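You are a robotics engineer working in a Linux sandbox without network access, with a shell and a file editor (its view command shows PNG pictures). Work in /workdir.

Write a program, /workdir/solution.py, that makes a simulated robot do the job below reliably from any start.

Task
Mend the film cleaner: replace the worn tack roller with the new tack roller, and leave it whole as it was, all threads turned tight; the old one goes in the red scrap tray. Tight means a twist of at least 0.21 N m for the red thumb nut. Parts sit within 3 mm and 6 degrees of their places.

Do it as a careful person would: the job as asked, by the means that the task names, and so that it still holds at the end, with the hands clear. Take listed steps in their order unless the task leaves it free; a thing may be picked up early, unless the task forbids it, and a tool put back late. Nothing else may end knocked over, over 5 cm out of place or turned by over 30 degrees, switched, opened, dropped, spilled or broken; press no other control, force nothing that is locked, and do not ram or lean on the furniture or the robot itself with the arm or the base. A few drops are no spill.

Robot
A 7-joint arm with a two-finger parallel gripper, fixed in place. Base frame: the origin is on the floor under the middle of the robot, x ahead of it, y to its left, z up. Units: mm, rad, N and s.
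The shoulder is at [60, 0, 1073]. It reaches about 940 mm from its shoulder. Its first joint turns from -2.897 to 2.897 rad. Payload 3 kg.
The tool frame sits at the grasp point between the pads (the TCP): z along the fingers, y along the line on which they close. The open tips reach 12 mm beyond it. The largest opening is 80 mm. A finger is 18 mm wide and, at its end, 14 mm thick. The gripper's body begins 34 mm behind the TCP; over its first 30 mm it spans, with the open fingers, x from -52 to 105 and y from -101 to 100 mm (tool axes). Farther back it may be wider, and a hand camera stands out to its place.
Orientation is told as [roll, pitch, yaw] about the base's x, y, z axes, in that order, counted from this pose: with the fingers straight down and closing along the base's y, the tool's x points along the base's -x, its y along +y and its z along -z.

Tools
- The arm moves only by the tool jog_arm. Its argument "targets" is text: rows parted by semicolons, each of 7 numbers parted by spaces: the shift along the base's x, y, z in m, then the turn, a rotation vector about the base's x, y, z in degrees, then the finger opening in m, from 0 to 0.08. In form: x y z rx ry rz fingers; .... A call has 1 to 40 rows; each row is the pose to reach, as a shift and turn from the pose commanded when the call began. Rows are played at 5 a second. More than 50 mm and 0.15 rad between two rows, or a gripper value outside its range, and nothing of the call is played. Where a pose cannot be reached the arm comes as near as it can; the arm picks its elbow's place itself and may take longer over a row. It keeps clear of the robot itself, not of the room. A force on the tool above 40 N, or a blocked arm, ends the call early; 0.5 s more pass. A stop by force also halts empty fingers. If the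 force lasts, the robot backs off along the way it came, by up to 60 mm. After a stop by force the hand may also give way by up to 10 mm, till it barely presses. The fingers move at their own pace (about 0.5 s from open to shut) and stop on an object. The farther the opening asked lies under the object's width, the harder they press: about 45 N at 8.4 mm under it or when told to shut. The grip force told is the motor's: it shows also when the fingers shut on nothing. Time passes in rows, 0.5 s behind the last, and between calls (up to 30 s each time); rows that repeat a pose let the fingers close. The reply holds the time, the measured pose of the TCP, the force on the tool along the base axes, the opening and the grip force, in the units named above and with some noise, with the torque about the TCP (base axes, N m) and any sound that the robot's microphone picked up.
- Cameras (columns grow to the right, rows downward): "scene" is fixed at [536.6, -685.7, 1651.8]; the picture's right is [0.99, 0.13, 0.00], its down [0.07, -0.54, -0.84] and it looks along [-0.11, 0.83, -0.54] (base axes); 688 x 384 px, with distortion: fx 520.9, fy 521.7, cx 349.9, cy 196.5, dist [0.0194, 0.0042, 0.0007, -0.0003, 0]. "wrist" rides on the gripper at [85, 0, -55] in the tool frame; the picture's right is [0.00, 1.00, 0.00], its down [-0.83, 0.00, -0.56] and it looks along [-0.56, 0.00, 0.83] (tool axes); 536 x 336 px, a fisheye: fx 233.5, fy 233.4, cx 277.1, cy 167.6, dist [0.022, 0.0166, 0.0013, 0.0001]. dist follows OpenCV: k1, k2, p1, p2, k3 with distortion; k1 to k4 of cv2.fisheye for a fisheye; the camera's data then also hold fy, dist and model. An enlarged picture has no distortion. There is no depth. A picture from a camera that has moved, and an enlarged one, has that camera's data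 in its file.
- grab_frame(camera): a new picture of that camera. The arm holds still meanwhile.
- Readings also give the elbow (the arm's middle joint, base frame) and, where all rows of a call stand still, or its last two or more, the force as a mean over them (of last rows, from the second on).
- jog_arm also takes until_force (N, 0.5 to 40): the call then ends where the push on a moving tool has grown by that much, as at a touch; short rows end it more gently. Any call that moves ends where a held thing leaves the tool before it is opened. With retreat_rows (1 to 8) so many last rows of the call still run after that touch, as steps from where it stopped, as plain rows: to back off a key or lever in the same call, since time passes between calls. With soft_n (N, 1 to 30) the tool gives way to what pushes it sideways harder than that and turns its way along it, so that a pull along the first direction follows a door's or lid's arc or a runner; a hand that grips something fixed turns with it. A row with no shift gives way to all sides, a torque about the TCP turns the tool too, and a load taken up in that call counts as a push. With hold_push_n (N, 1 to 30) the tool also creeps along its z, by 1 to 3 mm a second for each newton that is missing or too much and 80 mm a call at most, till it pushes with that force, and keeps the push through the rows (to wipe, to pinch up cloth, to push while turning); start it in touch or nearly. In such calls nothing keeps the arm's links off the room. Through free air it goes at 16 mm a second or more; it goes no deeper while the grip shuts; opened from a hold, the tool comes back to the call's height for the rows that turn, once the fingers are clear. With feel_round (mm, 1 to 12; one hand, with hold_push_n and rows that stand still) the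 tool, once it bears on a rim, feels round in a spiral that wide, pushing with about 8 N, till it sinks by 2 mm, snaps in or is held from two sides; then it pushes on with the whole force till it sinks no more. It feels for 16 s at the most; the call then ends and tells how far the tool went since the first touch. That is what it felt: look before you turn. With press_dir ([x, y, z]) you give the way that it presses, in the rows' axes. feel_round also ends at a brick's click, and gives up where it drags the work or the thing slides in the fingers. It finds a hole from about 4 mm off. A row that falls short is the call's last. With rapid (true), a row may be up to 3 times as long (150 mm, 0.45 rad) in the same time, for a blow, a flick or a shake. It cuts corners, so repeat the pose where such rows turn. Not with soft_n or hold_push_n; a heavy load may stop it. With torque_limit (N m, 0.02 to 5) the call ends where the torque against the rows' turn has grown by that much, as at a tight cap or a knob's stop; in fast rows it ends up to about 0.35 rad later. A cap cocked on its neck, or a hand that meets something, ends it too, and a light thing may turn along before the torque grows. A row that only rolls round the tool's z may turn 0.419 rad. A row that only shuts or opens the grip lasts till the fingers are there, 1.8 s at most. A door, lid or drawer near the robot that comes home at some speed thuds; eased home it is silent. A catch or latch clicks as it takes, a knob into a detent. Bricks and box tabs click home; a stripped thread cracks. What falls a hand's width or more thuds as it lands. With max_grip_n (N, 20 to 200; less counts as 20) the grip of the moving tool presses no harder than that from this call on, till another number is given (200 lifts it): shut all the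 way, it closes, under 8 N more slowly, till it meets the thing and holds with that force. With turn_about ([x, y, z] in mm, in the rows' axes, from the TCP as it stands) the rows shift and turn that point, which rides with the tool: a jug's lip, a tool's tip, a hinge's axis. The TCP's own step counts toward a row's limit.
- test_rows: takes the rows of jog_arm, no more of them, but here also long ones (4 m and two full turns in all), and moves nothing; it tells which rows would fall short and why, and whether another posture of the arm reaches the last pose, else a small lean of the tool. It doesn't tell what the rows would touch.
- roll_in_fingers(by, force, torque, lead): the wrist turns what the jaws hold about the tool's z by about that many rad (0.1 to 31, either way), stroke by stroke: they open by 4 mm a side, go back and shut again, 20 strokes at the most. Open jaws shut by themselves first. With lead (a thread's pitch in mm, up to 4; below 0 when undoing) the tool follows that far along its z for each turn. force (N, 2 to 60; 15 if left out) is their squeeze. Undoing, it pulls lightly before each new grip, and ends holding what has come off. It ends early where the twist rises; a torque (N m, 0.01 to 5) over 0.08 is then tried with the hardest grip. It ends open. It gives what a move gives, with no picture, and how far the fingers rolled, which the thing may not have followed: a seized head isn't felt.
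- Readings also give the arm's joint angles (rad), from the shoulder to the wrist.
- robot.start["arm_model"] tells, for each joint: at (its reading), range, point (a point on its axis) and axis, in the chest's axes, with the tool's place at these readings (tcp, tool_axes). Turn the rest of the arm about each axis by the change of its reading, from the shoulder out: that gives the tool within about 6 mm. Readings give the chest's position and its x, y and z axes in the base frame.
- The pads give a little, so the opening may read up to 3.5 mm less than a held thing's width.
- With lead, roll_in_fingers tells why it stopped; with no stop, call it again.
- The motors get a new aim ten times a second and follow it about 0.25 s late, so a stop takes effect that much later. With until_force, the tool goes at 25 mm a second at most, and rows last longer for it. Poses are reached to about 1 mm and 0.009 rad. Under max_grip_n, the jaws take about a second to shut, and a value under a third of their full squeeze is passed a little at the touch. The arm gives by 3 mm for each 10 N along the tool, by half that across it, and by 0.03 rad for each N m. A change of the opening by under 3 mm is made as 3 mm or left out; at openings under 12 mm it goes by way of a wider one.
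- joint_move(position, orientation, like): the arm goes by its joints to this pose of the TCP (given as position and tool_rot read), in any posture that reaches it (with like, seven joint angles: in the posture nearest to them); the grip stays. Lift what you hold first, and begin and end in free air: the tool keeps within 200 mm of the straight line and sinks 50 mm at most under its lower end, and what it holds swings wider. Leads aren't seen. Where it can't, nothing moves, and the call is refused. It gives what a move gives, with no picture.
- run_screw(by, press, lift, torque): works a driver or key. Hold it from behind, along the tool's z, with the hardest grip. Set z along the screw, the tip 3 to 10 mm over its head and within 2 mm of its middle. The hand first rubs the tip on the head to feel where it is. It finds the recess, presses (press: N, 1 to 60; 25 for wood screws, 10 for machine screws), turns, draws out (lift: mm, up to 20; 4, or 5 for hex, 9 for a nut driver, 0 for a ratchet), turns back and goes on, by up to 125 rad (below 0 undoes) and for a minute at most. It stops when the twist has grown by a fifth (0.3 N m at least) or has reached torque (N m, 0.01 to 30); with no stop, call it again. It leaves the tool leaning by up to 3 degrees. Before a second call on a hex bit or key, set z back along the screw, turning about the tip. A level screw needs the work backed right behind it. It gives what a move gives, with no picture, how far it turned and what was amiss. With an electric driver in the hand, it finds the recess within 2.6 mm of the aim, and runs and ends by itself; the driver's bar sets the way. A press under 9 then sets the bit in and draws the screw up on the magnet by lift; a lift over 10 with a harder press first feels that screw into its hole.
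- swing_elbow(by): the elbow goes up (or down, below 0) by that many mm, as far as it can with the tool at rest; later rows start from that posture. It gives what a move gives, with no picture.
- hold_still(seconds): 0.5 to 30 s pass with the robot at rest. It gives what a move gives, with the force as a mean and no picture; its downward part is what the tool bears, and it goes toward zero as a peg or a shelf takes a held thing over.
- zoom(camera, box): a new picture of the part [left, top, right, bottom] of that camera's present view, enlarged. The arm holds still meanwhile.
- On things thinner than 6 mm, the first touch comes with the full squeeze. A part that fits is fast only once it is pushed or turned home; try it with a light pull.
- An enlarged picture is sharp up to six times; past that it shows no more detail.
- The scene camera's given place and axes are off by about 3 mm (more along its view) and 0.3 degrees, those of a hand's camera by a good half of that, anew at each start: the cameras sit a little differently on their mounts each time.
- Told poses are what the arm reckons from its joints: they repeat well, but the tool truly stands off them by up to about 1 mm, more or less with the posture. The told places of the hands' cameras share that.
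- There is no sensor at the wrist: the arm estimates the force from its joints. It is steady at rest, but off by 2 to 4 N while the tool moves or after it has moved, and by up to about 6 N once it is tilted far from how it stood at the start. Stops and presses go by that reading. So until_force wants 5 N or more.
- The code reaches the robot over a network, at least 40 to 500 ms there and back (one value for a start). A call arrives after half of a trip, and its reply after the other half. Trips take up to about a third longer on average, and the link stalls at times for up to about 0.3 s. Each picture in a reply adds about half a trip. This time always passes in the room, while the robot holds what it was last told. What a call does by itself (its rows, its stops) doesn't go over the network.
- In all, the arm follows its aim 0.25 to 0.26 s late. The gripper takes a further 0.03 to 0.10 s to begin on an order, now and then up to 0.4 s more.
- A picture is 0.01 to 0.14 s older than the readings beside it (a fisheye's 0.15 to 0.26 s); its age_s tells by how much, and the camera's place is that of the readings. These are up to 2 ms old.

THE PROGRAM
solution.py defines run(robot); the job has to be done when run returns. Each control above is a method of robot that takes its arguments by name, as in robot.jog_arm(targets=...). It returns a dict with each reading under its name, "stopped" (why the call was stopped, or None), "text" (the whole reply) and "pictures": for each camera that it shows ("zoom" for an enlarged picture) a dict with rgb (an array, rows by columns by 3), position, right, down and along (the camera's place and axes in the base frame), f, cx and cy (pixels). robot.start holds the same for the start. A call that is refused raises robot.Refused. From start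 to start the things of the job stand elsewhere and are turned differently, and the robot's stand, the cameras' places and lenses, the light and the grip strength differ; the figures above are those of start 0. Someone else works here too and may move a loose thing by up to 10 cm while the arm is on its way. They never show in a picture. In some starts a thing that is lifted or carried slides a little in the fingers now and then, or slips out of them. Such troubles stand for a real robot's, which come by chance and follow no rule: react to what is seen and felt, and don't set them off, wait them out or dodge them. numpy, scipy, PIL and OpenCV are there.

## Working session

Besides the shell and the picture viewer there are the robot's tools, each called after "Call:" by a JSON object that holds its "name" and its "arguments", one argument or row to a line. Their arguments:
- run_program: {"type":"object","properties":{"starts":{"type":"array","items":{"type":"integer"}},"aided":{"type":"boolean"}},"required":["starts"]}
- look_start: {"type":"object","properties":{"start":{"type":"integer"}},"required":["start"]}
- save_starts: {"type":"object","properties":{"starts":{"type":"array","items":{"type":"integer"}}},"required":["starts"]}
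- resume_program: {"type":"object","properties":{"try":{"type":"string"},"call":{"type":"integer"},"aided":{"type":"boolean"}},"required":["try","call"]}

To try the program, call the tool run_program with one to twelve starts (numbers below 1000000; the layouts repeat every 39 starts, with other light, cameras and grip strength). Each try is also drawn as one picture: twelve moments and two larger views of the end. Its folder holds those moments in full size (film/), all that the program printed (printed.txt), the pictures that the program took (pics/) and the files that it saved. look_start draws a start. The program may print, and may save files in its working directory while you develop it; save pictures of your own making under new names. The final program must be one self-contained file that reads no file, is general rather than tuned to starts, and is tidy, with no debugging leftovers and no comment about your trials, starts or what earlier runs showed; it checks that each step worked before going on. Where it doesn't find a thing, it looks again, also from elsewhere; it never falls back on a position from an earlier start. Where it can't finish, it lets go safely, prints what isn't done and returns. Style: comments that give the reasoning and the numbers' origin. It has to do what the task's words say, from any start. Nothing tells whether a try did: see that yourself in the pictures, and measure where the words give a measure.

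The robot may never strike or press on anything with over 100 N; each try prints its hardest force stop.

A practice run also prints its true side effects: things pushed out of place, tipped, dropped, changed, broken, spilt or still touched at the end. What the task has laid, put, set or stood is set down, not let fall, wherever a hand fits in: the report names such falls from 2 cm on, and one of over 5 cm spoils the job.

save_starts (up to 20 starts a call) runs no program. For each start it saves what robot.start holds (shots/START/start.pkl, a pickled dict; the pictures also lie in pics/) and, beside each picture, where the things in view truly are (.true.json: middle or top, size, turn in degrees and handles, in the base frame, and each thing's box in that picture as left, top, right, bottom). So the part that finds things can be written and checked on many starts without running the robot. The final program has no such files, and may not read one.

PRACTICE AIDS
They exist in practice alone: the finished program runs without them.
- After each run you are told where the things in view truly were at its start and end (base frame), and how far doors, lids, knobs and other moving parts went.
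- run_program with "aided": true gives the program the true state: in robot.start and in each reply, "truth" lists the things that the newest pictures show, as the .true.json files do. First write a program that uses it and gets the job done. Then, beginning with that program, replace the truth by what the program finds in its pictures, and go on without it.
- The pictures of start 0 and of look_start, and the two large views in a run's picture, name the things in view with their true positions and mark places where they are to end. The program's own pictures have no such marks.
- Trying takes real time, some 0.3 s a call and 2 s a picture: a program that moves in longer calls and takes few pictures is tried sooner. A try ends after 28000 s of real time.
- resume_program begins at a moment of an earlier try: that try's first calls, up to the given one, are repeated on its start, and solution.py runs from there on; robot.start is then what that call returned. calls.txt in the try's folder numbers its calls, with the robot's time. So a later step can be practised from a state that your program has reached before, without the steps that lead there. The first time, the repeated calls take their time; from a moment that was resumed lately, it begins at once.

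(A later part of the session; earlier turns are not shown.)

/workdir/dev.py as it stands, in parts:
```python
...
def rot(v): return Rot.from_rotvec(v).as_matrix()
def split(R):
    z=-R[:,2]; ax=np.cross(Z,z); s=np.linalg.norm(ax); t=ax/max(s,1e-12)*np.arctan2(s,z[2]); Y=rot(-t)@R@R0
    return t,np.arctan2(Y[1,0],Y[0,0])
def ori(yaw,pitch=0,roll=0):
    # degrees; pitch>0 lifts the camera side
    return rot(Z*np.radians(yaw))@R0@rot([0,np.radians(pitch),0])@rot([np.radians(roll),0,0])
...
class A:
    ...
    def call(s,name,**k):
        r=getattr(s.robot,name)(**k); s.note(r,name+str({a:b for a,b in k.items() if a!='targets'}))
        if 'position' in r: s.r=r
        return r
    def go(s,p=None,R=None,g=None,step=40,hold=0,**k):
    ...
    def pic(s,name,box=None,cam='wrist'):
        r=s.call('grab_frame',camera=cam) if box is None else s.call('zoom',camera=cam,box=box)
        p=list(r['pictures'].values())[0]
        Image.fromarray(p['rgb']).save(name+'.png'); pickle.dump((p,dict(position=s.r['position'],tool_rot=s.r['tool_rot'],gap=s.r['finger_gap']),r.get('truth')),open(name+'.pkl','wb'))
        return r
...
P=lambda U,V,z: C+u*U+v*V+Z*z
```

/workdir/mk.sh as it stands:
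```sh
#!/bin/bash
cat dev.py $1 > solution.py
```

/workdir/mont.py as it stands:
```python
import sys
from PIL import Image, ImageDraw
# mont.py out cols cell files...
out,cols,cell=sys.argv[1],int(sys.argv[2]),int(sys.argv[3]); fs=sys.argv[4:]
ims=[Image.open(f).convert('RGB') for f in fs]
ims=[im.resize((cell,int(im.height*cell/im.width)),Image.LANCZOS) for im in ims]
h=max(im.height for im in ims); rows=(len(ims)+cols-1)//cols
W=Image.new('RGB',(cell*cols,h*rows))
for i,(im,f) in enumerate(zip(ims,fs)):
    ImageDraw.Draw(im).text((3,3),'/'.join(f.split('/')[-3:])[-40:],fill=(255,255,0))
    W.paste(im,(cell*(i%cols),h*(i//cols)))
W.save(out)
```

Call:
{"name": "run_program", "arguments": {
  "starts": [39,40,47,50,52,55,57,64,67,69,71,76],
  "aided": true
}}

```text
start 39: the program crashed; ended at 0 s after 1 calls; force stops 0; side effects: none; picture: runs/012_start39/film.png
truly, at the start (base frame, mm): new tack roller middle [142.0, 724.0, 758.0], turned -160.0 degrees; white adhesive roll middle [470.0, 491.0, 837.0], turned -45.0 degrees; yellow bridge bar middle [470.0, 491.0, 862.0], turned -45.0 degrees; red thumb nut middle [391.0, 571.0, 877.0], turned -45.0 degrees; red thumb nut middle [549.0, 412.0, 877.0], turned -45.0 degrees; worn tack roller middle [470.0, 491.0, 801.0], turned -45.0 degrees; red scrap tray top [697.0, 308.0, 744.0], turned -45.0 degrees
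truly, at the end (base frame, mm): new tack roller middle [142.0, 724.0, 758.0], turned -160.0 degrees; white adhesive roll middle [470.0, 491.0, 837.0], turned -45.0 degrees; yellow bridge bar middle [470.0, 491.0, 862.0], turned -45.0 degrees; red thumb nut middle [391.0, 571.0, 877.0], turned -45.0 degrees; red thumb nut middle [549.0, 412.0, 877.0], turned -45.0 degrees; worn tack roller middle [470.0, 491.0, 801.0], turned -45.0 degrees; red scrap tray top [697.0, 308.0, 744.0], turned -45.0 degrees
Traceback (most recent call last):
  File "solution.py", line 56, in run
    a.go(P(0,-110,1080),ori(y+90,25),hold=1); a.pic('ov0')
    ~~~~^^^^^^^^^^^^^^^^^^^^^^^^^^^^^^^^^^^^
  File "solution.py", line 36, in go
    r=s.call('jog_arm',targets=';'.join(rows),**k); s.p=p; s.R=R
  File "solution.py", line 25, in call
    r=getattr(s.robot,name)(**k); s.note(r,name+str({a:b for a,b in k.items() if a!='targets'}))
Refused: 0.0802 is not a number from 0 to 0.08

start 40: the program crashed; ended at 6 s after 3 calls; force stops 0; side effects: none; picture: runs/012_start40/film.png
truly, at the start (base frame, mm): new tack roller middle [279.0, 711.0, 758.0], turned -150.0 degrees; white adhesive roll middle [541.0, 562.0, 837.0], turned -45.0 degrees; yellow bridge bar middle [541.0, 562.0, 862.0], turned -45.0 degrees; red thumb nut middle [462.0, 641.0, 877.0], turned -45.0 degrees; red thumb nut middle [620.0, 483.0, 877.0], turned -45.0 degrees; worn tack roller middle [541.0, 562.0, 801.0], turned -45.0 degrees; red scrap tray top [767.0, 378.0, 744.0], turned -45.0 degrees
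truly, at the end (base frame, mm): new tack roller middle [279.0, 711.0, 758.0], turned -150.0 degrees; white adhesive roll middle [541.0, 562.0, 837.0], turned -45.0 degrees; yellow bridge bar middle [541.0, 562.0, 862.0], turned -45.0 degrees; red thumb nut middle [462.0, 641.0, 877.0], turned -45.0 degrees; red thumb nut middle [620.0, 483.0, 877.0], turned -45.0 degrees; worn tack roller middle [541.0, 562.0, 801.0], turned -45.0 degrees; red scrap tray top [767.0, 378.0, 744.0], turned -45.0 degrees; leaflet middle [678.0, 752.0, 873.0], turned -50.0 degrees
Traceback (most recent call last):
  File "solution.py", line 57, in run
    a.go(P(-230,-90,1040),ori(y+90,25),hold=1); a.pic('ov1')
    ~~~~^^^^^^^^^^^^^^^^^^^^^^^^^^^^^^^^^^^^^^
  File "solution.py", line 38, in go
    if 'out of reach' in r['text']: raise RuntimeError(r['text'])
                                    ^^^^^^^^^^^^^^^^^^^^^^^^^^^^^
RuntimeError: t: 5.5
position: [337.7, 632.2, 1046.0]
tool_rot: [-0.002, 0.436, 0.786]
force: [0.5, 1.5, -1.0]
wrist_torque: [-0.06, 0.28, 0.03]
finger_gap: 80.0
grip_force: 0.0
joint angles: [1.117, 1.03, -0.028, 0.487, 0.171, 2.039, 0.358]
elbow: [200.1, 280.8, 1165.0]
out of reach, approached as far as the arm can: row 6 (row 6: the arm is stretched; short by 38.0 mm and 0.0 rad)
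joints allow a turn about the tool's z of: [1.745, -4.014]
chest position: [-0.1, 0.1, 1072.9]
chest axes: [[1.0, 0.0001, 0.0], [-0.0001, 1.0, 0.0], [0.0, 0.0, 1.0]]

start 47: the program ran to its end; ended at 120 s after 82 calls; force stops 0; side effects: none; picture: runs/012_start47/film.png
truly, at the start (base frame, mm): new tack roller middle [293.0, 495.0, 758.0], turned -77.0 degrees; white adhesive roll middle [576.0, 385.0, 837.0], turned -45.0 degrees; yellow bridge bar middle [576.0, 385.0, 862.0], turned -45.0 degrees; red thumb nut middle [497.0, 465.0, 877.0], turned -45.0 degrees; red thumb nut middle [655.0, 306.0, 877.0], turned -45.0 degrees; worn tack roller middle [576.0, 385.0, 801.0], turned -45.0 degrees; red scrap tray top [803.0, 202.0, 744.0], turned -45.0 degrees
truly, at the end (base frame, mm): new tack roller middle [292.0, 494.0, 758.0], turned -77.0 degrees; white adhesive roll middle [576.0, 385.0, 837.0], turned -45.0 degrees; yellow bridge bar middle [576.0, 385.0, 862.0], turned -45.0 degrees; red thumb nut middle [497.0, 465.0, 877.0], turned -45.0 degrees; red thumb nut middle [655.0, 306.0, 877.0], turned -45.0 degrees; worn tack roller middle [576.0, 385.0, 801.0], turned -45.0 degrees; red scrap tray top [803.0, 202.0, 744.0], turned -45.0 degrees; leaflet middle [710.0, 612.0, 873.0], turned -56.0 degrees
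new [293.0, 495.0, 758.0] -77.0 -> ([293.0, 495.0, 758.0], -77.0)
0 (([0, 1, 0], 0), 33.7) (([0, 1, -1], 3), 33.7) 36.4
1 (([0, 1, 0], 0), 33.3) (([0, 1, 0], 2), 33.7) 36.2
2 (([0, 1, 0], 0), 33.7) (([1, 1, 0], 0), 33.3) 36.7
real 91

start 50: the program crashed; ended at 5 s after 3 calls; force stops 0; side effects: none; picture: runs/012_start50/film.png
truly, at the start (base frame, mm): new tack roller middle [287.0, 669.0, 758.0], turned 163.0 degrees; white adhesive roll middle [541.0, 562.0, 837.0], turned -45.0 degrees; yellow bridge bar middle [541.0, 562.0, 862.0], turned -45.0 degrees; red thumb nut middle [462.0, 641.0, 877.0], turned -45.0 degrees; red thumb nut middle [620.0, 483.0, 877.0], turned -45.0 degrees; worn tack roller middle [541.0, 562.0, 801.0], turned -45.0 degrees; red scrap tray top [767.0, 378.0, 744.0], turned -45.0 degrees
truly, at the end (base frame, mm): new tack roller middle [287.0, 669.0, 758.0], turned 163.0 degrees; white adhesive roll middle [541.0, 562.0, 837.0], turned -45.0 degrees; yellow bridge bar middle [541.0, 562.0, 862.0], turned -45.0 degrees; red thumb nut middle [462.0, 641.0, 877.0], turned -45.0 degrees; red thumb nut middle [620.0, 483.0, 877.0], turned -45.0 degrees; worn tack roller middle [541.0, 562.0, 801.0], turned -45.0 degrees; red scrap tray top [767.0, 378.0, 744.0], turned -45.0 degrees
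Traceback (most recent call last):
  File "solution.py", line 57, in run
    a.go(P(-230,-90,1040),ori(y+90,25),hold=1); a.pic('ov1')
    ~~~~^^^^^^^^^^^^^^^^^^^^^^^^^^^^^^^^^^^^^^
  File "solution.py", line 38, in go
    if 'out of reach' in r['text']: raise RuntimeError(r['text'])
                                    ^^^^^^^^^^^^^^^^^^^^^^^^^^^^^
RuntimeError: t: 4.8
position: [336.0, 634.4, 1045.3]
tool_rot: [0.0, 0.435, 0.784]
force: [1.6, 0.2, -1.2]
wrist_torque: [-0.11, 0.22, 0.0]
finger_gap: 79.9
grip_force: 0.1
joint angles: [1.037, 1.038, 0.251, 0.487, -0.045, 2.03, 0.415]
elbow: [201.0, 279.8, 1163.8]
out of reach, approached as far as the arm can: row 6 (row 6: the arm is stretched; short by 35.0 mm and 0.0 rad)
joints allow a turn about the tool's z of: [1.745, -4.189]
chest position: [-0.0, -0.0, 1073.1]
chest axes: [[1.0, 0.0001, 0.0], [-0.0001, 1.0, 0.0], [0.0, 0.0, 1.0]]

start 52: the program ran to its end; ended at 123 s after 82 calls; force stops 0; side effects: none; picture: runs/012_start52/film.png
truly, at the start (base frame, mm): new tack roller middle [177.0, 604.0, 758.0], turned -40.0 degrees; white adhesive roll middle [470.0, 491.0, 837.0], turned -45.0 degrees; yellow bridge bar middle [470.0, 491.0, 862.0], turned -45.0 degrees; red thumb nut middle [391.0, 571.0, 877.0], turned -45.0 degrees; red thumb nut middle [549.0, 412.0, 877.0], turned -45.0 degrees; worn tack roller middle [470.0, 491.0, 801.0], turned -45.0 degrees; red scrap tray top [697.0, 308.0, 744.0], turned -45.0 degrees
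truly, at the end (base frame, mm): new tack roller middle [177.0, 604.0, 758.0], turned -40.0 degrees; white adhesive roll middle [470.0, 491.0, 837.0], turned -45.0 degrees; yellow bridge bar middle [470.0, 491.0, 862.0], turned -45.0 degrees; red thumb nut middle [391.0, 571.0, 877.0], turned -45.0 degrees; red thumb nut middle [549.0, 412.0, 877.0], turned -45.0 degrees; worn tack roller middle [470.0, 491.0, 801.0], turned -45.0 degrees; red scrap tray top [697.0, 308.0, 744.0], turned -45.0 degrees; leaflet middle [568.0, 749.0, 873.0], turned -45.0 degrees
new [177.0, 604.0, 758.0] -40.0 -> ([177.0, 604.0, 758.0], -40.0)
0 (([0, 0, 0], 0), 33.4) (([0, 0, 0], 0), 33.4) 32.7
1 (([0, 1, 1], 0), 33.4) (([1, 1, 1], 0), 33.4) 32.8
2 (([1, 0, -1], 0), 33.4) (([1, 0, 0], 0), 33.4) 33.2
real 93

start 55: the program ran to its end; ended at 114 s after 82 calls; force stops 0; side effects: none; picture: runs/012_start55/film.png
truly, at the start (base frame, mm): new tack roller middle [29.0, 661.0, 758.0], turned 3.0 degrees; white adhesive roll middle [329.0, 562.0, 837.0], turned -45.0 degrees; yellow bridge bar middle [329.0, 562.0, 862.0], turned -45.0 degrees; red thumb nut middle [250.0, 641.0, 877.0], turned -45.0 degrees; red thumb nut middle [408.0, 483.0, 877.0], turned -45.0 degrees; worn tack roller middle [329.0, 562.0, 801.0], turned -45.0 degrees; red scrap tray top [555.0, 378.0, 744.0], turned -45.0 degrees
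truly, at the end (base frame, mm): new tack roller middle [30.0, 661.0, 758.0], turned 3.0 degrees; white adhesive roll middle [329.0, 562.0, 837.0], turned -45.0 degrees; yellow bridge bar middle [329.0, 562.0, 862.0], turned -45.0 degrees; red thumb nut middle [250.0, 641.0, 877.0], turned -45.0 degrees; red thumb nut middle [408.0, 483.0, 877.0], turned -45.0 degrees; worn tack roller middle [329.0, 562.0, 801.0], turned -45.0 degrees; red scrap tray top [555.0, 378.0, 744.0], turned -45.0 degrees
new [29.0, 661.0, 758.0] 3.0 -> ([29.0, 661.0, 758.0], 3.0)
0 (([0, 0, 0], 0), 33.5) (([0, 1, 0], 0), 33.5) 44.1
1 (([1, 0, 0], 0), 33.5) (([1, 0, 0], 0), 33.5) 44.2
2 (([0, 0, -1], 0), 33.5) (([0, 0, 0], 0), 33.5) 43.4
real 88

start 57: the program ran to its end; ended at 107 s after 82 calls; force stops 0; side effects: none; picture: runs/012_start57/film.png
truly, at the start (base frame, mm): new tack roller middle [265.0, 709.0, 758.0], turned -103.0 degrees; white adhesive roll middle [470.0, 491.0, 837.0], turned -45.0 degrees; yellow bridge bar middle [470.0, 491.0, 862.0], turned -45.0 degrees; red thumb nut middle [391.0, 571.0, 877.0], turned -45.0 degrees; red thumb nut middle [549.0, 412.0, 877.0], turned -45.0 degrees; worn tack roller middle [470.0, 491.0, 801.0], turned -45.0 degrees; red scrap tray top [697.0, 308.0, 744.0], turned -45.0 degrees
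truly, at the end (base frame, mm): new tack roller middle [266.0, 709.0, 758.0], turned -103.0 degrees; white adhesive roll middle [470.0, 491.0, 837.0], turned -45.0 degrees; yellow bridge bar middle [470.0, 491.0, 862.0], turned -45.0 degrees; red thumb nut middle [391.0, 571.0, 877.0], turned -45.0 degrees; red thumb nut middle [549.0, 412.0, 877.0], turned -45.0 degrees; worn tack roller middle [470.0, 491.0, 801.0], turned -45.0 degrees; red scrap tray top [697.0, 308.0, 744.0], turned -45.0 degrees; leaflet middle [664.0, 628.0, 873.0], turned -37.0 degrees
new [265.0, 709.0, 758.0] -103.0 -> ([265.0, 709.0, 758.0], -103.0)
0 (([0, -1, 0], 0), 33.4) (([1, -1, 0], 0), 33.4) 36.8
1 (([1, 0, 0], 0), 33.4) (([0, -1, 0], 0), 33.4) 36.3
2 (([1, 0, 1], 0), 33.6) (([1, 0, -1], 0), 33.6) 37.0
real 86

start 64: the program ran to its end; ended at 112 s after 82 calls; force stops 0; side effects: none; picture: runs/012_start64/film.png
truly, at the start (base frame, mm): new tack roller middle [216.0, 621.0, 758.0], turned -139.0 degrees; white adhesive roll middle [470.0, 491.0, 837.0], turned -45.0 degrees; yellow bridge bar middle [470.0, 491.0, 862.0], turned -45.0 degrees; red thumb nut middle [391.0, 571.0, 877.0], turned -45.0 degrees; red thumb nut middle [549.0, 412.0, 877.0], turned -45.0 degrees; worn tack roller middle [470.0, 491.0, 801.0], turned -45.0 degrees; red scrap tray top [697.0, 308.0, 744.0], turned -45.0 degrees
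truly, at the end (base frame, mm): new tack roller middle [215.0, 621.0, 758.0], turned -139.0 degrees; white adhesive roll middle [470.0, 491.0, 837.0], turned -45.0 degrees; yellow bridge bar middle [470.0, 491.0, 862.0], turned -45.0 degrees; red thumb nut middle [391.0, 571.0, 877.0], turned -45.0 degrees; red thumb nut middle [549.0, 412.0, 877.0], turned -45.0 degrees; worn tack roller middle [470.0, 491.0, 801.0], turned -45.0 degrees; red scrap tray top [697.0, 308.0, 744.0], turned -45.0 degrees
new [216.0, 621.0, 758.0] -139.0 -> ([216.0, 621.0, 758.0], -139.0)
0 (([0, 1, 0], 0), 33.5) (([0, 0, 0], 0), 33.5) 40.8
1 (([0, 1, 0], 0), 33.5) (([0, 1, -1], 0), 33.5) 41.8
2 (([1, 1, -1], 0), 33.5) (([1, 0, 0], 0), 33.5) 41.0
real 86

start 67: the program crashed; ended at 0 s after 1 calls; force stops 0; side effects: none; picture: runs/012_start67/film.png
truly, at the start (base frame, mm): new tack roller middle [201.0, 544.0, 758.0], turned -154.0 degrees; white adhesive roll middle [470.0, 421.0, 837.0], turned -45.0 degrees; yellow bridge bar middle [470.0, 421.0, 862.0], turned -45.0 degrees; red thumb nut middle [391.0, 500.0, 877.0], turned -45.0 degrees; red thumb nut middle [549.0, 342.0, 877.0], turned -45.0 degrees; worn tack roller middle [470.0, 421.0, 801.0], turned -45.0 degrees; red scrap tray top [697.0, 237.0, 744.0], turned -45.0 degrees
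truly, at the end (base frame, mm): new tack roller middle [201.0, 544.0, 758.0], turned -154.0 degrees; white adhesive roll middle [470.0, 421.0, 837.0], turned -45.0 degrees; yellow bridge bar middle [470.0, 421.0, 862.0], turned -45.0 degrees; red thumb nut middle [391.0, 500.0, 877.0], turned -45.0 degrees; red thumb nut middle [549.0, 342.0, 877.0], turned -45.0 degrees; worn tack roller middle [470.0, 421.0, 801.0], turned -45.0 degrees; red scrap tray top [697.0, 237.0, 744.0], turned -45.0 degrees
Traceback (most recent call last):
  File "solution.py", line 56, in run
    a.go(P(0,-110,1080),ori(y+90,25),hold=1); a.pic('ov0')
    ~~~~^^^^^^^^^^^^^^^^^^^^^^^^^^^^^^^^^^^^
  File "solution.py", line 36, in go
    r=s.call('jog_arm',targets=';'.join(rows),**k); s.p=p; s.R=R
  File "solution.py", line 25, in call
    r=getattr(s.robot,name)(**k); s.note(r,name+str({a:b for a,b in k.items() if a!='targets'}))
Refused: 0.0801 is not a number from 0 to 0.08

start 69: the program ran to its end; ended at 119 s after 82 calls; force stops 0; side effects: none; picture: runs/012_start69/film.png
truly, at the start (base frame, mm): new tack roller middle [254.0, 645.0, 758.0], turned 72.0 degrees; white adhesive roll middle [506.0, 456.0, 837.0], turned -45.0 degrees; yellow bridge bar middle [506.0, 456.0, 862.0], turned -45.0 degrees; red thumb nut middle [426.0, 535.0, 877.0], turned -45.0 degrees; red thumb nut middle [585.0, 377.0, 877.0], turned -45.0 degrees; worn tack roller middle [506.0, 456.0, 801.0], turned -45.0 degrees; red scrap tray top [732.0, 272.0, 744.0], turned -45.0 degrees
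truly, at the end (base frame, mm): new tack roller middle [255.0, 645.0, 758.0], turned 72.0 degrees; white adhesive roll middle [506.0, 456.0, 837.0], turned -45.0 degrees; yellow bridge bar middle [506.0, 456.0, 862.0], turned -45.0 degrees; red thumb nut middle [426.0, 535.0, 877.0], turned -45.0 degrees; red thumb nut middle [585.0, 377.0, 877.0], turned -45.0 degrees; worn tack roller middle [506.0, 456.0, 801.0], turned -45.0 degrees; red scrap tray top [732.0, 272.0, 744.0], turned -45.0 degrees; leaflet middle [620.0, 708.0, 873.0], turned -41.0 degrees
new [254.0, 645.0, 758.0] 72.0 -> ([254.0, 645.0, 758.0], 72.0)
0 (([0, -1, 0], 0), 33.1) (([-1, -1, 1], 0), 33.1) 44.9
1 (([0, 0, 0], 0), 33.5) (([0, 0, 0], 0), 33.5) 44.6
2 (([0, -1, 0], 0), 33.5) (([0, 0, 0], 0), 33.5) 44.5
real 93

start 71: the program ran to its end; ended at 103 s after 82 calls; force stops 0; side effects: none; picture: runs/012_start71/film.png
truly, at the start (base frame, mm): new tack roller middle [194.0, 687.0, 758.0], turned 56.0 degrees; white adhesive roll middle [435.0, 527.0, 837.0], turned -45.0 degrees; yellow bridge bar middle [435.0, 527.0, 862.0], turned -45.0 degrees; red thumb nut middle [356.0, 606.0, 877.0], turned -45.0 degrees; red thumb nut middle [514.0, 448.0, 877.0], turned -45.0 degrees; worn tack roller middle [435.0, 527.0, 801.0], turned -45.0 degrees; red scrap tray top [661.0, 343.0, 744.0], turned -45.0 degrees
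truly, at the end (base frame, mm): new tack roller middle [194.0, 686.0, 758.0], turned 56.0 degrees; white adhesive roll middle [435.0, 527.0, 837.0], turned -45.0 degrees; yellow bridge bar middle [435.0, 527.0, 862.0], turned -45.0 degrees; red thumb nut middle [356.0, 606.0, 877.0], turned -45.0 degrees; worn tack roller middle [435.0, 527.0, 801.0], turned -45.0 degrees
new [194.0, 687.0, 758.0] 56.0 -> ([194.0, 687.0, 758.0], 56.0)
0 (([0, 0, -1], 0), 33.3) (([0, 0, 0], 0), 33.3) 43.1
1 (([0, 0, -1], 0), 33.3) (([1, 0, 1], 0), 33.3) 43.2
2 (([0, 0, 0], 0), 33.3) (([0, 0, 0], 0), 33.3) 43.2
real 83

start 76: the program ran to its end; ended at 119 s after 82 calls; force stops 0; side effects: none; picture: runs/012_start76/film.png
truly, at the start (base frame, mm): new tack roller middle [723.0, 249.0, 758.0], turned -139.0 degrees; white adhesive roll middle [730.0, -85.0, 837.0], turned -90.0 degrees; yellow bridge bar middle [730.0, -85.0, 862.0], turned -90.0 degrees; red thumb nut middle [730.0, 27.0, 877.0], turned -90.0 degrees; red thumb nut middle [730.0, -197.0, 877.0], turned -90.0 degrees; worn tack roller middle [730.0, -85.0, 801.0], turned -90.0 degrees; red scrap tray top [740.0, -287.0, 748.0], turned 178.0 degrees
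truly, at the end (base frame, mm): new tack roller middle [722.0, 249.0, 758.0], turned -139.0 degrees; white adhesive roll middle [730.0, -85.0, 837.0], turned -90.0 degrees; yellow bridge bar middle [730.0, -85.0, 862.0], turned -90.0 degrees; red thumb nut middle [730.0, 27.0, 877.0], turned -90.0 degrees; red thumb nut middle [730.0, -197.0, 877.0], turned -90.0 degrees; worn tack roller middle [730.0, -85.0, 801.0], turned -90.0 degrees; red scrap tray top [740.0, -287.0, 748.0], turned 178.0 degrees; leaflet middle [996.0, -93.0, 873.0], turned -97.0 degrees
new [723.0, 249.0, 758.0] -139.0 -> ([723.0, 249.0, 758.0], -139.0)
0 (([0, 0, 0], 0), 33.5) (([0, 0, 0], 0), 33.5) 34.8
1 (([0, 0, 0], 0), 33.5) (([1, 0, 0], 0), 33.5) 35.3
2 (([0, 0, 0], 0), 33.5) (([1, 0, 0], 0), 33.5) 34.9
real 91
```

```bash
cd /workdir; python3 mont.py pics/v.png 3 536 runs/012_start{47,52,76}/{ov0,ov1,cal1,c0_4}.png; python3 - <<'E'
import pickle,numpy as np
from scipy.spatial.transform import Rotation as Rot
for rep in range(3):
    o=[]
    for k in range(5):
        p,r,T=pickle.load(open(f'/workdir/runs/012_start47/c{rep}_{k}.pkl','rb')); t=[t for t in T if t['name'].startswith('new')][0]; o.append((t['tilt'],t['foot_top_z'][1]-t['foot_top_z'][0]))
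    print(o)
E
```

```text
[(0, 36.0), (3, 44.0), (3, 44.0), (3, 45.0), (3, 44.0)]
[(0, 36.0), (0, 36.0), (2, 43.0), (2, 43.0), (2, 43.0)]
[(0, 36.0), (0, 36.0), (0, 36.0), (0, 36.0), (0, 36.0)]
```

View /workdir/pics/v.png

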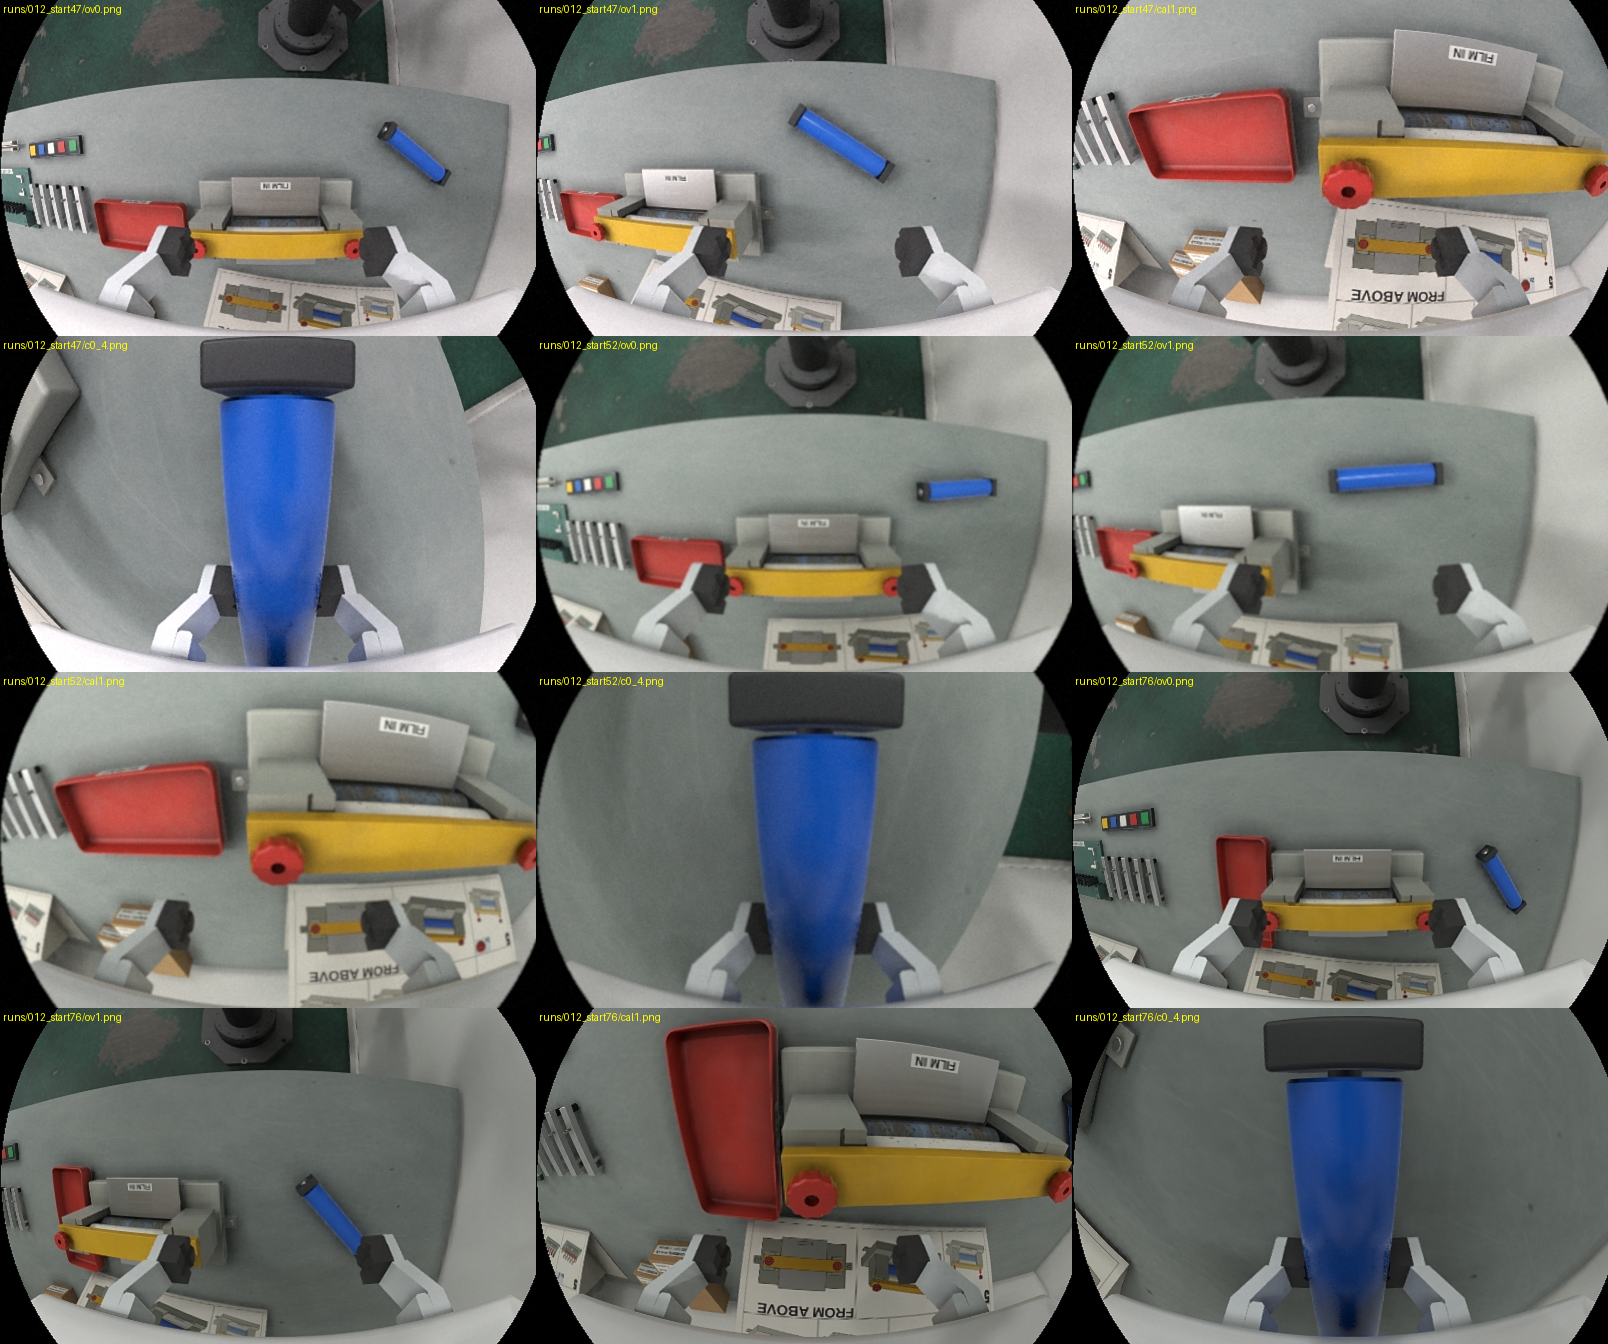

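```bash
cd /workdir && cat > e7.py <<'E'
C=np.array([540.9,562.0,0.])
def run(robot):
    a=A(robot); a.g=0
    def res(tag,z0):
        r=a.r; d=np.array(r['position'])-C; print(tag,'dz %.1f uv %.1f %.1f'%(d[2]-z0,d@u,d@v),r['force'],'STOP' if r['stopped'] else '',r['text'].split('stops so far')[-1][:28].split('\n')[0])
    a.go(P(0,0,885),ori(135,10),step=8)
    for du,dv,dy,dp,dr in ((2.5,0,0,0,0),(0,2.5,0,0,0),(0,0,1.5,0,0),(0,0,0,3,0),(0,0,0,0,4)):
        a.go(P(du,dv,882),rot(u*np.radians(dr))@ori(135+dy,10+dp)); a.go(P(du,dv,850),step=2,until_force=10)
        if not a.r['stopped']: a.go(P(du,dv,799),step=2,until_force=10)
        res(f'roller {du,dv,dy,dp,dr}',801); a.go(a.p*[1,1,0]+Z*882,step=8)
    a.go(P(0,0,882),ori(135,10)); a.go(P(0,0,805),step=4,until_force=10);a.go(P(0,0,798),step=1,until_force=8); res('home',801); a.go(g=60,hold=2); a.go(P(0,0,940))
    a.go(P(260,-205,940)); a.go(P(260,-205,758),step=30); a.go(g=0,hold=2); a.go(P(260,-205,920)); a.go(P(0,0,920)); a.go(P(0,0,880)); a.go(P(0,0,842),step=3,until_force=10); a.go(P(0,0,834),step=1,until_force=8); res('white',837); a.go(g=60,hold=2); a.go(P(0,0,940))
    a.go(P(30,-200,940),ori(135)); a.go(P(30,-200,753.7),step=30); a.go(g=0,hold=2); a.go(P(30,-200,920)); a.go(P(30,0,920)); a.go(P(30,0,900),hold=2); a.pic('b0',[217,0,337,90])
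    for du,dv,dy in ((0,0,0),(1,0,0),(2,0,0),(-2,0,0),(0,1,0),(0,2,0),(0,-2,0),(3,0,0),(0,0,.8)):
        a.go(P(30+du,dv,898),ori(135+dy)); a.go(P(30+du,dv,867),step=1,until_force=10); res(f'bar {du,dv,dy}',869.5); a.go(a.p*[1,1,0]+Z*898,step=4)
    a.go(P(30,0,898),ori(135)); a.go(P(30,0,867),step=1,until_force=8); res('bar',869.5); a.go(g=60,hold=2); a.go(P(30,0,940))
    a.go(P(200,-130,940),ori(90)); a.go(P(200,-130,754),step=30); a.go(g=0,hold=2); a.go(P(200,-130,930)); a.go(P(112,0,930),ori(180));  a.go(P(112,0,905),hold=2); a.pic('n0',[217,170,337,290])
    for du,dv in ((0,0),(1,0),(2,0),(3,0),(4,0),(0,1),(0,2),(0,3),(-2,0),(0,-2)):
        a.go(P(112+du,dv,900)); a.go(P(112+du,dv,884),step=.5,until_force=8); res(f'nut {du,dv}',882); a.go(a.p*[1,1,0]+Z*900,step=4)
    a.go(P(112,0,900))
E
./mk.sh e7.py
```

```text
(no output)
```

Call:
{"name": "resume_program", "arguments": {
  "try": "runs/011_start1",
  "call": 84,
  "aided": true
}}

```text
start 1: the program crashed; ended at 550 s after 21 calls; force stops 0; side effects: fc worn is still touched; picture: runs/013_start1/film.png
truly, at the start (base frame, mm): new tack roller middle [279.0, 711.0, 758.0], turned -150.0 degrees; white adhesive roll middle [541.0, 562.0, 837.0], turned -45.0 degrees; yellow bridge bar middle [541.0, 562.0, 862.0], turned -45.0 degrees; red thumb nut middle [462.0, 641.0, 877.0], turned -45.0 degrees; red thumb nut middle [620.0, 483.0, 877.0], turned -45.0 degrees; worn tack roller middle [541.0, 562.0, 801.0], turned -45.0 degrees; red scrap tray top [767.0, 378.0, 744.0], turned -45.0 degrees
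truly, at the end (base frame, mm): new tack roller middle [279.0, 711.0, 758.0], turned -150.0 degrees; white adhesive roll middle [580.0, 234.0, 758.0], turned -45.0 degrees; yellow bridge bar middle [400.0, 421.0, 746.0], turned -45.0 degrees; red thumb nut middle [647.0, 273.0, 749.0], turned -106.0 degrees; red thumb nut middle [590.0, 329.0, 749.0], turned 177.0 degrees; worn tack roller middle [542.0, 562.0, 870.0], turned -45.0 degrees; red scrap tray top [767.0, 378.0, 744.0], turned -45.0 degrees; leaflet middle [678.0, 752.0, 873.0], turned -50.0 degrees; red scrap tray middle [767.0, 378.0, 755.0], turned -45.0 degrees
roller (2.5, 0, 0, 0, 0) dz 21.1 uv 1.2 -0.1 [-1.6, 0.9, 0.7] STOP : 1, the hardest at 40 N
roller (0, 2.5, 0, 0, 0) dz 60.8 uv 1.9 1.1 [-1.0, -2.6, 0.4] STOP : 1, the hardest at 40 N
roller (0, 0, 1.5, 0, 0) dz 55.7 uv -0.3 1.4 [1.0, -0.6, -1.3] STOP : 1, the hardest at 40 N
roller (0, 0, 0, 3, 0) dz 8.6 uv -0.1 0.3 [-0.4, 0.6, -1.4] STOP : 1, the hardest at 40 N
roller (0, 0, 0, 0, 4) dz 61.6 uv -0.8 -1.0 [-0.5, -1.3, 0.2] STOP : 1, the hardest at 40 N
Traceback (most recent call last):
  File "solution.py", line 60, in run
    a.go(P(0,0,882),ori(135,10)); a.go(P(0,0,805),step=4,until_force=10);a.go(P(0,0,798),step=1,until_force=8); res('home',801); a.go(g=60,hold=2); a.go(P(0,0,940))
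                                                                         ~~~~^^^^^^^^^^^^^^^^^^^^^^^^^^^^^^^^^
  File "solution.py", line 36, in go
    r=s.call('jog_arm',targets=';'.join(rows),**k); s.p=p; s.R=R
  File "solution.py", line 25, in call
    r=getattr(s.robot,name)(**k); s.note(r,name+str({a:b for a,b in k.items() if a!='targets'}))
Refused: targets must be text of numbers, spaces and semicolons
```

```bash
cd /workdir; grep -v "^   {'name': '\(red\|yel\|whi\|new\)" runs/013_start1/log.txt | grep -v "joint\|elbow\|^t:\|grip_force\|wrist_torque\|stops so" | cut -c1-130 | sed 's/.name.: .worn tack roller., //; s/.size.*36.0\], //' | tr '\n' ' ' | sed 's/---/\n/g' | cut -c1-330 | tail -19
```

```text
 jog_arm{} position: [541.9, 560.2, 881.9] tool_rot: [-0.002, 0.178, 2.356] force: [-0.5, 0.7, -1.0] finger_gap: 33.3    {'centre': [542.0, 560.0, 881.0], 'yaw': -45.0, 'tilt': 1, 'foot_top_z    {'name': 'leaflet', 'centre': [678.0, 752.0, 873.0], 'size': [420.0, 193.0, 265.0], 'yaw': -50.0, 'tilt': 0, 'foot_top_z': [740 
 jog_arm{'until_force': 10} position: [541.5, 560.8, 850.8] tool_rot: [-0.002, 0.183, 2.36] force: [-1.3, 2.8, 0.9] finger_gap: 33.3    {'centre': [542.0, 561.0, 851.0], 'yaw': -45.0, 'tilt': 6, 'foot_top_z    {'name': 'leaflet', 'centre': [678.0, 752.0, 873.0], 'size': [420.0, 193.0, 265.0], 'yaw': -50.0, 'tilt': 0, 'foot_top_z
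 jog_arm{'until_force': 10} position: [541.7, 561.1, 822.1] tool_rot: [0.0, 0.175, 2.36] force: [-1.6, 0.9, 0.7] finger_gap: 33.3 stopped in row 18: the force on the tool changed by as much as was asked; the commanded pose now lies on the row's line, as far al    {'centre': [542.0, 562.0, 823.0], 'yaw': -45.0, 'tilt': 15, 'foot_
 jog_arm{} position: [542.7, 560.1, 881.6] tool_rot: [0.0, 0.175, 2.36] force: [0.7, 1.1, 0.0] finger_gap: 33.3    {'centre': [542.0, 561.0, 883.0], 'yaw': -45.0, 'tilt': 14, 'foot_top_    {'name': 'leaflet', 'centre': [678.0, 752.0, 873.0], 'size': [420.0, 193.0, 265.0], 'yaw': -50.0, 'tilt': 0, 'foot_top_z': [740 
 jog_arm{} position: [543.1, 560.9, 881.6] tool_rot: [0.007, 0.176, 2.367] force: [-2.4, -5.5, 0.9] finger_gap: 33.3    {'centre': [543.0, 562.0, 883.0], 'yaw': -45.0, 'tilt': 14, 'foot_top_    {'name': 'leaflet', 'centre': [678.0, 752.0, 873.0], 'size': [420.0, 193.0, 265.0], 'yaw': -50.0, 'tilt': 0, 'foot_top_z': [740 
 jog_arm{'until_force': 10} position: [543.0, 561.4, 861.8] tool_rot: [0.005, 0.176, 2.363] force: [-1.0, -2.6, 0.4] finger_gap: 33.3 stopped in row 13: the force on the tool changed by as much as was asked; the commanded pose now lies on the row's line, as far al    {'centre': [543.0, 562.0, 863.0], 'yaw': -44.0, 'tilt': 7, 'fo
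 jog_arm{} position: [542.5, 562.8, 880.1] tool_rot: [0.009, 0.178, 2.367] force: [-2.5, -2.0, -1.6] finger_gap: 33.3    {'centre': [542.0, 563.0, 881.0], 'yaw': -44.0, 'tilt': 10, 'foot_top_    {'name': 'leaflet', 'centre': [678.0, 752.0, 873.0], 'size': [420.0, 193.0, 265.0], 'yaw': -50.0, 'tilt': 0, 'foot_top_z': [740 
 jog_arm{} position: [540.9, 563.7, 881.8] tool_rot: [-0.009, 0.176, 2.37] force: [0.3, 0.9, -0.9] finger_gap: 33.3    {'centre': [541.0, 564.0, 883.0], 'yaw': -44.0, 'tilt': 10, 'foot_top_    {'name': 'leaflet', 'centre': [678.0, 752.0, 873.0], 'size': [420.0, 193.0, 265.0], 'yaw': -50.0, 'tilt': 0, 'foot_top_z': [740 
 jog_arm{'until_force': 10} position: [541.7, 563.2, 856.7] tool_rot: [-0.009, 0.176, 2.372] force: [1.0, -0.6, -1.3] finger_gap: 33.3 stopped in row 16: the force on the tool changed by as much as was asked; the commanded pose now lies on the row's line, as far al    {'centre': [542.0, 564.0, 858.0], 'yaw': -44.0, 'tilt': 11, '
 jog_arm{} position: [541.2, 563.6, 882.1] tool_rot: [-0.009, 0.176, 2.372] force: [0.7, 0.9, -2.0] finger_gap: 33.3    {'centre': [541.0, 564.0, 883.0], 'yaw': -44.0, 'tilt': 11, 'foot_top_    {'name': 'leaflet', 'centre': [678.0, 752.0, 873.0], 'size': [420.0, 193.0, 265.0], 'yaw': -50.0, 'tilt': 0, 'foot_top_z': [740 
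 jog_arm{} position: [540.8, 562.5, 882.7] tool_rot: [0.0, 0.223, 2.356] force: [1.1, 0.9, -1.2] finger_gap: 33.3    {'centre': [541.0, 563.0, 884.0], 'yaw': -45.0, 'tilt': 14, 'foot_top_    {'name': 'leaflet', 'centre': [678.0, 752.0, 873.0], 'size': [420.0, 193.0, 265.0], 'yaw': -50.0, 'tilt': 0, 'foot_top_z': [740 
 jog_arm{'until_force': 10} position: [540.6, 562.1, 850.2] tool_rot: [0.002, 0.223, 2.356] force: [1.0, 1.4, 1.0] finger_gap: 33.3    {'centre': [541.0, 563.0, 851.0], 'yaw': -45.0, 'tilt': 13, 'foot_top_    {'name': 'leaflet', 'centre': [678.0, 752.0, 873.0], 'size': [420.0, 193.0, 265.0], 'yaw': -50.0, 'tilt': 0, 'foot_top_z'
 jog_arm{'until_force': 10} position: [541.0, 562.3, 809.6] tool_rot: [0.004, 0.214, 2.36] force: [-0.4, 0.6, -1.4] finger_gap: 33.3 stopped in row 23: the force on the tool changed by as much as was asked; the commanded pose now lies on the row's line, as far al    {'centre': [541.0, 563.0, 812.0], 'yaw': -45.0, 'tilt': 7, 'foo
 jog_arm{} position: [540.7, 562.6, 882.2] tool_rot: [0.002, 0.227, 2.358] force: [1.9, -0.1, -2.2] finger_gap: 33.3    {'centre': [541.0, 563.0, 884.0], 'yaw': -45.0, 'tilt': 8, 'foot_top_z    {'name': 'leaflet', 'centre': [678.0, 752.0, 873.0], 'size': [420.0, 193.0, 265.0], 'yaw': -50.0, 'tilt': 0, 'foot_top_z': [740 
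 jog_arm{} position: [540.3, 562.1, 882.7] tool_rot: [-0.075, 0.181, 2.344] force: [1.2, -0.3, -1.5] finger_gap: 33.3    {'centre': [540.0, 563.0, 885.0], 'yaw': -46.0, 'tilt': 7, 'foot_top_z    {'name': 'leaflet', 'centre': [678.0, 752.0, 873.0], 'size': [420.0, 193.0, 265.0], 'yaw': -50.0, 'tilt': 0, 'foot_top_z': [740 
 jog_arm{'until_force': 10} position: [539.6, 561.9, 862.6] tool_rot: [-0.073, 0.185, 2.342] force: [-0.5, -1.3, 0.2] finger_gap: 33.3 stopped in row 12: the force on the tool changed by as much as was asked; the commanded pose now lies on the row's line, as far al    {'centre': [540.0, 562.0, 865.0], 'yaw': -45.0, 'tilt': 5, 'f
 jog_arm{} position: [540.8, 562.0, 881.9] tool_rot: [-0.073, 0.183, 2.342] force: [0.2, -0.3, -0.6] finger_gap: 33.3    {'centre': [541.0, 562.0, 885.0], 'yaw': -45.0, 'tilt': 5, 'foot_top_z    {'name': 'leaflet', 'centre': [678.0, 752.0, 873.0], 'size': [420.0, 193.0, 265.0], 'yaw': -50.0, 'tilt': 0, 'foot_top_z': [740 
 jog_arm{} position: [540.9, 562.5, 882.2] tool_rot: [-0.003, 0.169, 2.354] force: [-0.9, -0.3, 0.1] finger_gap: 33.3    {'centre': [541.0, 563.0, 885.0], 'yaw': -45.0, 'tilt': 1, 'foot_top_z    {'name': 'leaflet', 'centre': [678.0, 752.0, 873.0], 'size': [420.0, 193.0, 265.0], 'yaw': -50.0, 'tilt': 0, 'foot_top_z': [740 
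 jog_arm{'until_force': 10} position: [541.8, 562.0, 867.2] tool_rot: [-0.003, 0.169, 2.356] force: [0.3, -1.4, 1.0] finger_gap: 33.3 stopped in row 7: the force on the tool changed by as much as was asked; the commanded pose now lies on the row's line, as far alo    {'centre': [542.0, 562.0, 870.0], 'yaw': -45.0, 'tilt': 1, 'fo
```

```bash
cd /workdir && cat > e8.py <<'E'
def run(robot):
    a=A(robot); a.g=40
    def err(p,R):
        Rm=Rot.from_euler('xyz',a.r['tool_rot']).as_matrix()@R0
        return np.array(a.r['position'])-p, Rot.from_matrix(Rm@R.T).as_rotvec()
    def s(p,R):
        e,w=err(p,R); return '%4.1f %4.1f %4.1f/%3.0f %3.0f %3.0f'%(*e,*(w*1000))
    for k,(frm,fy) in enumerate(((P(30,-200,1000),135),(P(-100,0,1000),100),(P(130,0,1020),170),(P(30,-50,1000),140))):
        a.go(frm,ori(fy)); p=P(30,0,960); R=ori(135); a.go(p,R); o=[s(p,R)]
        a.call('hold_still',seconds=1); o.append(s(p,R))
        for i in range(3):
            e,w=err(p,R); a.go(a.p-e,rot(-w)@a.R); o.append(s(p,R))
        print(' | '.join(o)); o=[]
        for i in range(4):
            p=p-Z*5; a.go(a.p-Z*5,step=1); o.append(s(p,R))
        print('   down',' | '.join(o)); o=[]
        for i in range(4):
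            e,w=err(p,R); p=p-Z*5; a.go(a.p-Z*5-e*.7,rot(-w*.7)@a.R,step=1); o.append(s(p,R))
        print('   down+fb',' | '.join(o))
E
./mk.sh e8.py
```

```text
(no output)
```

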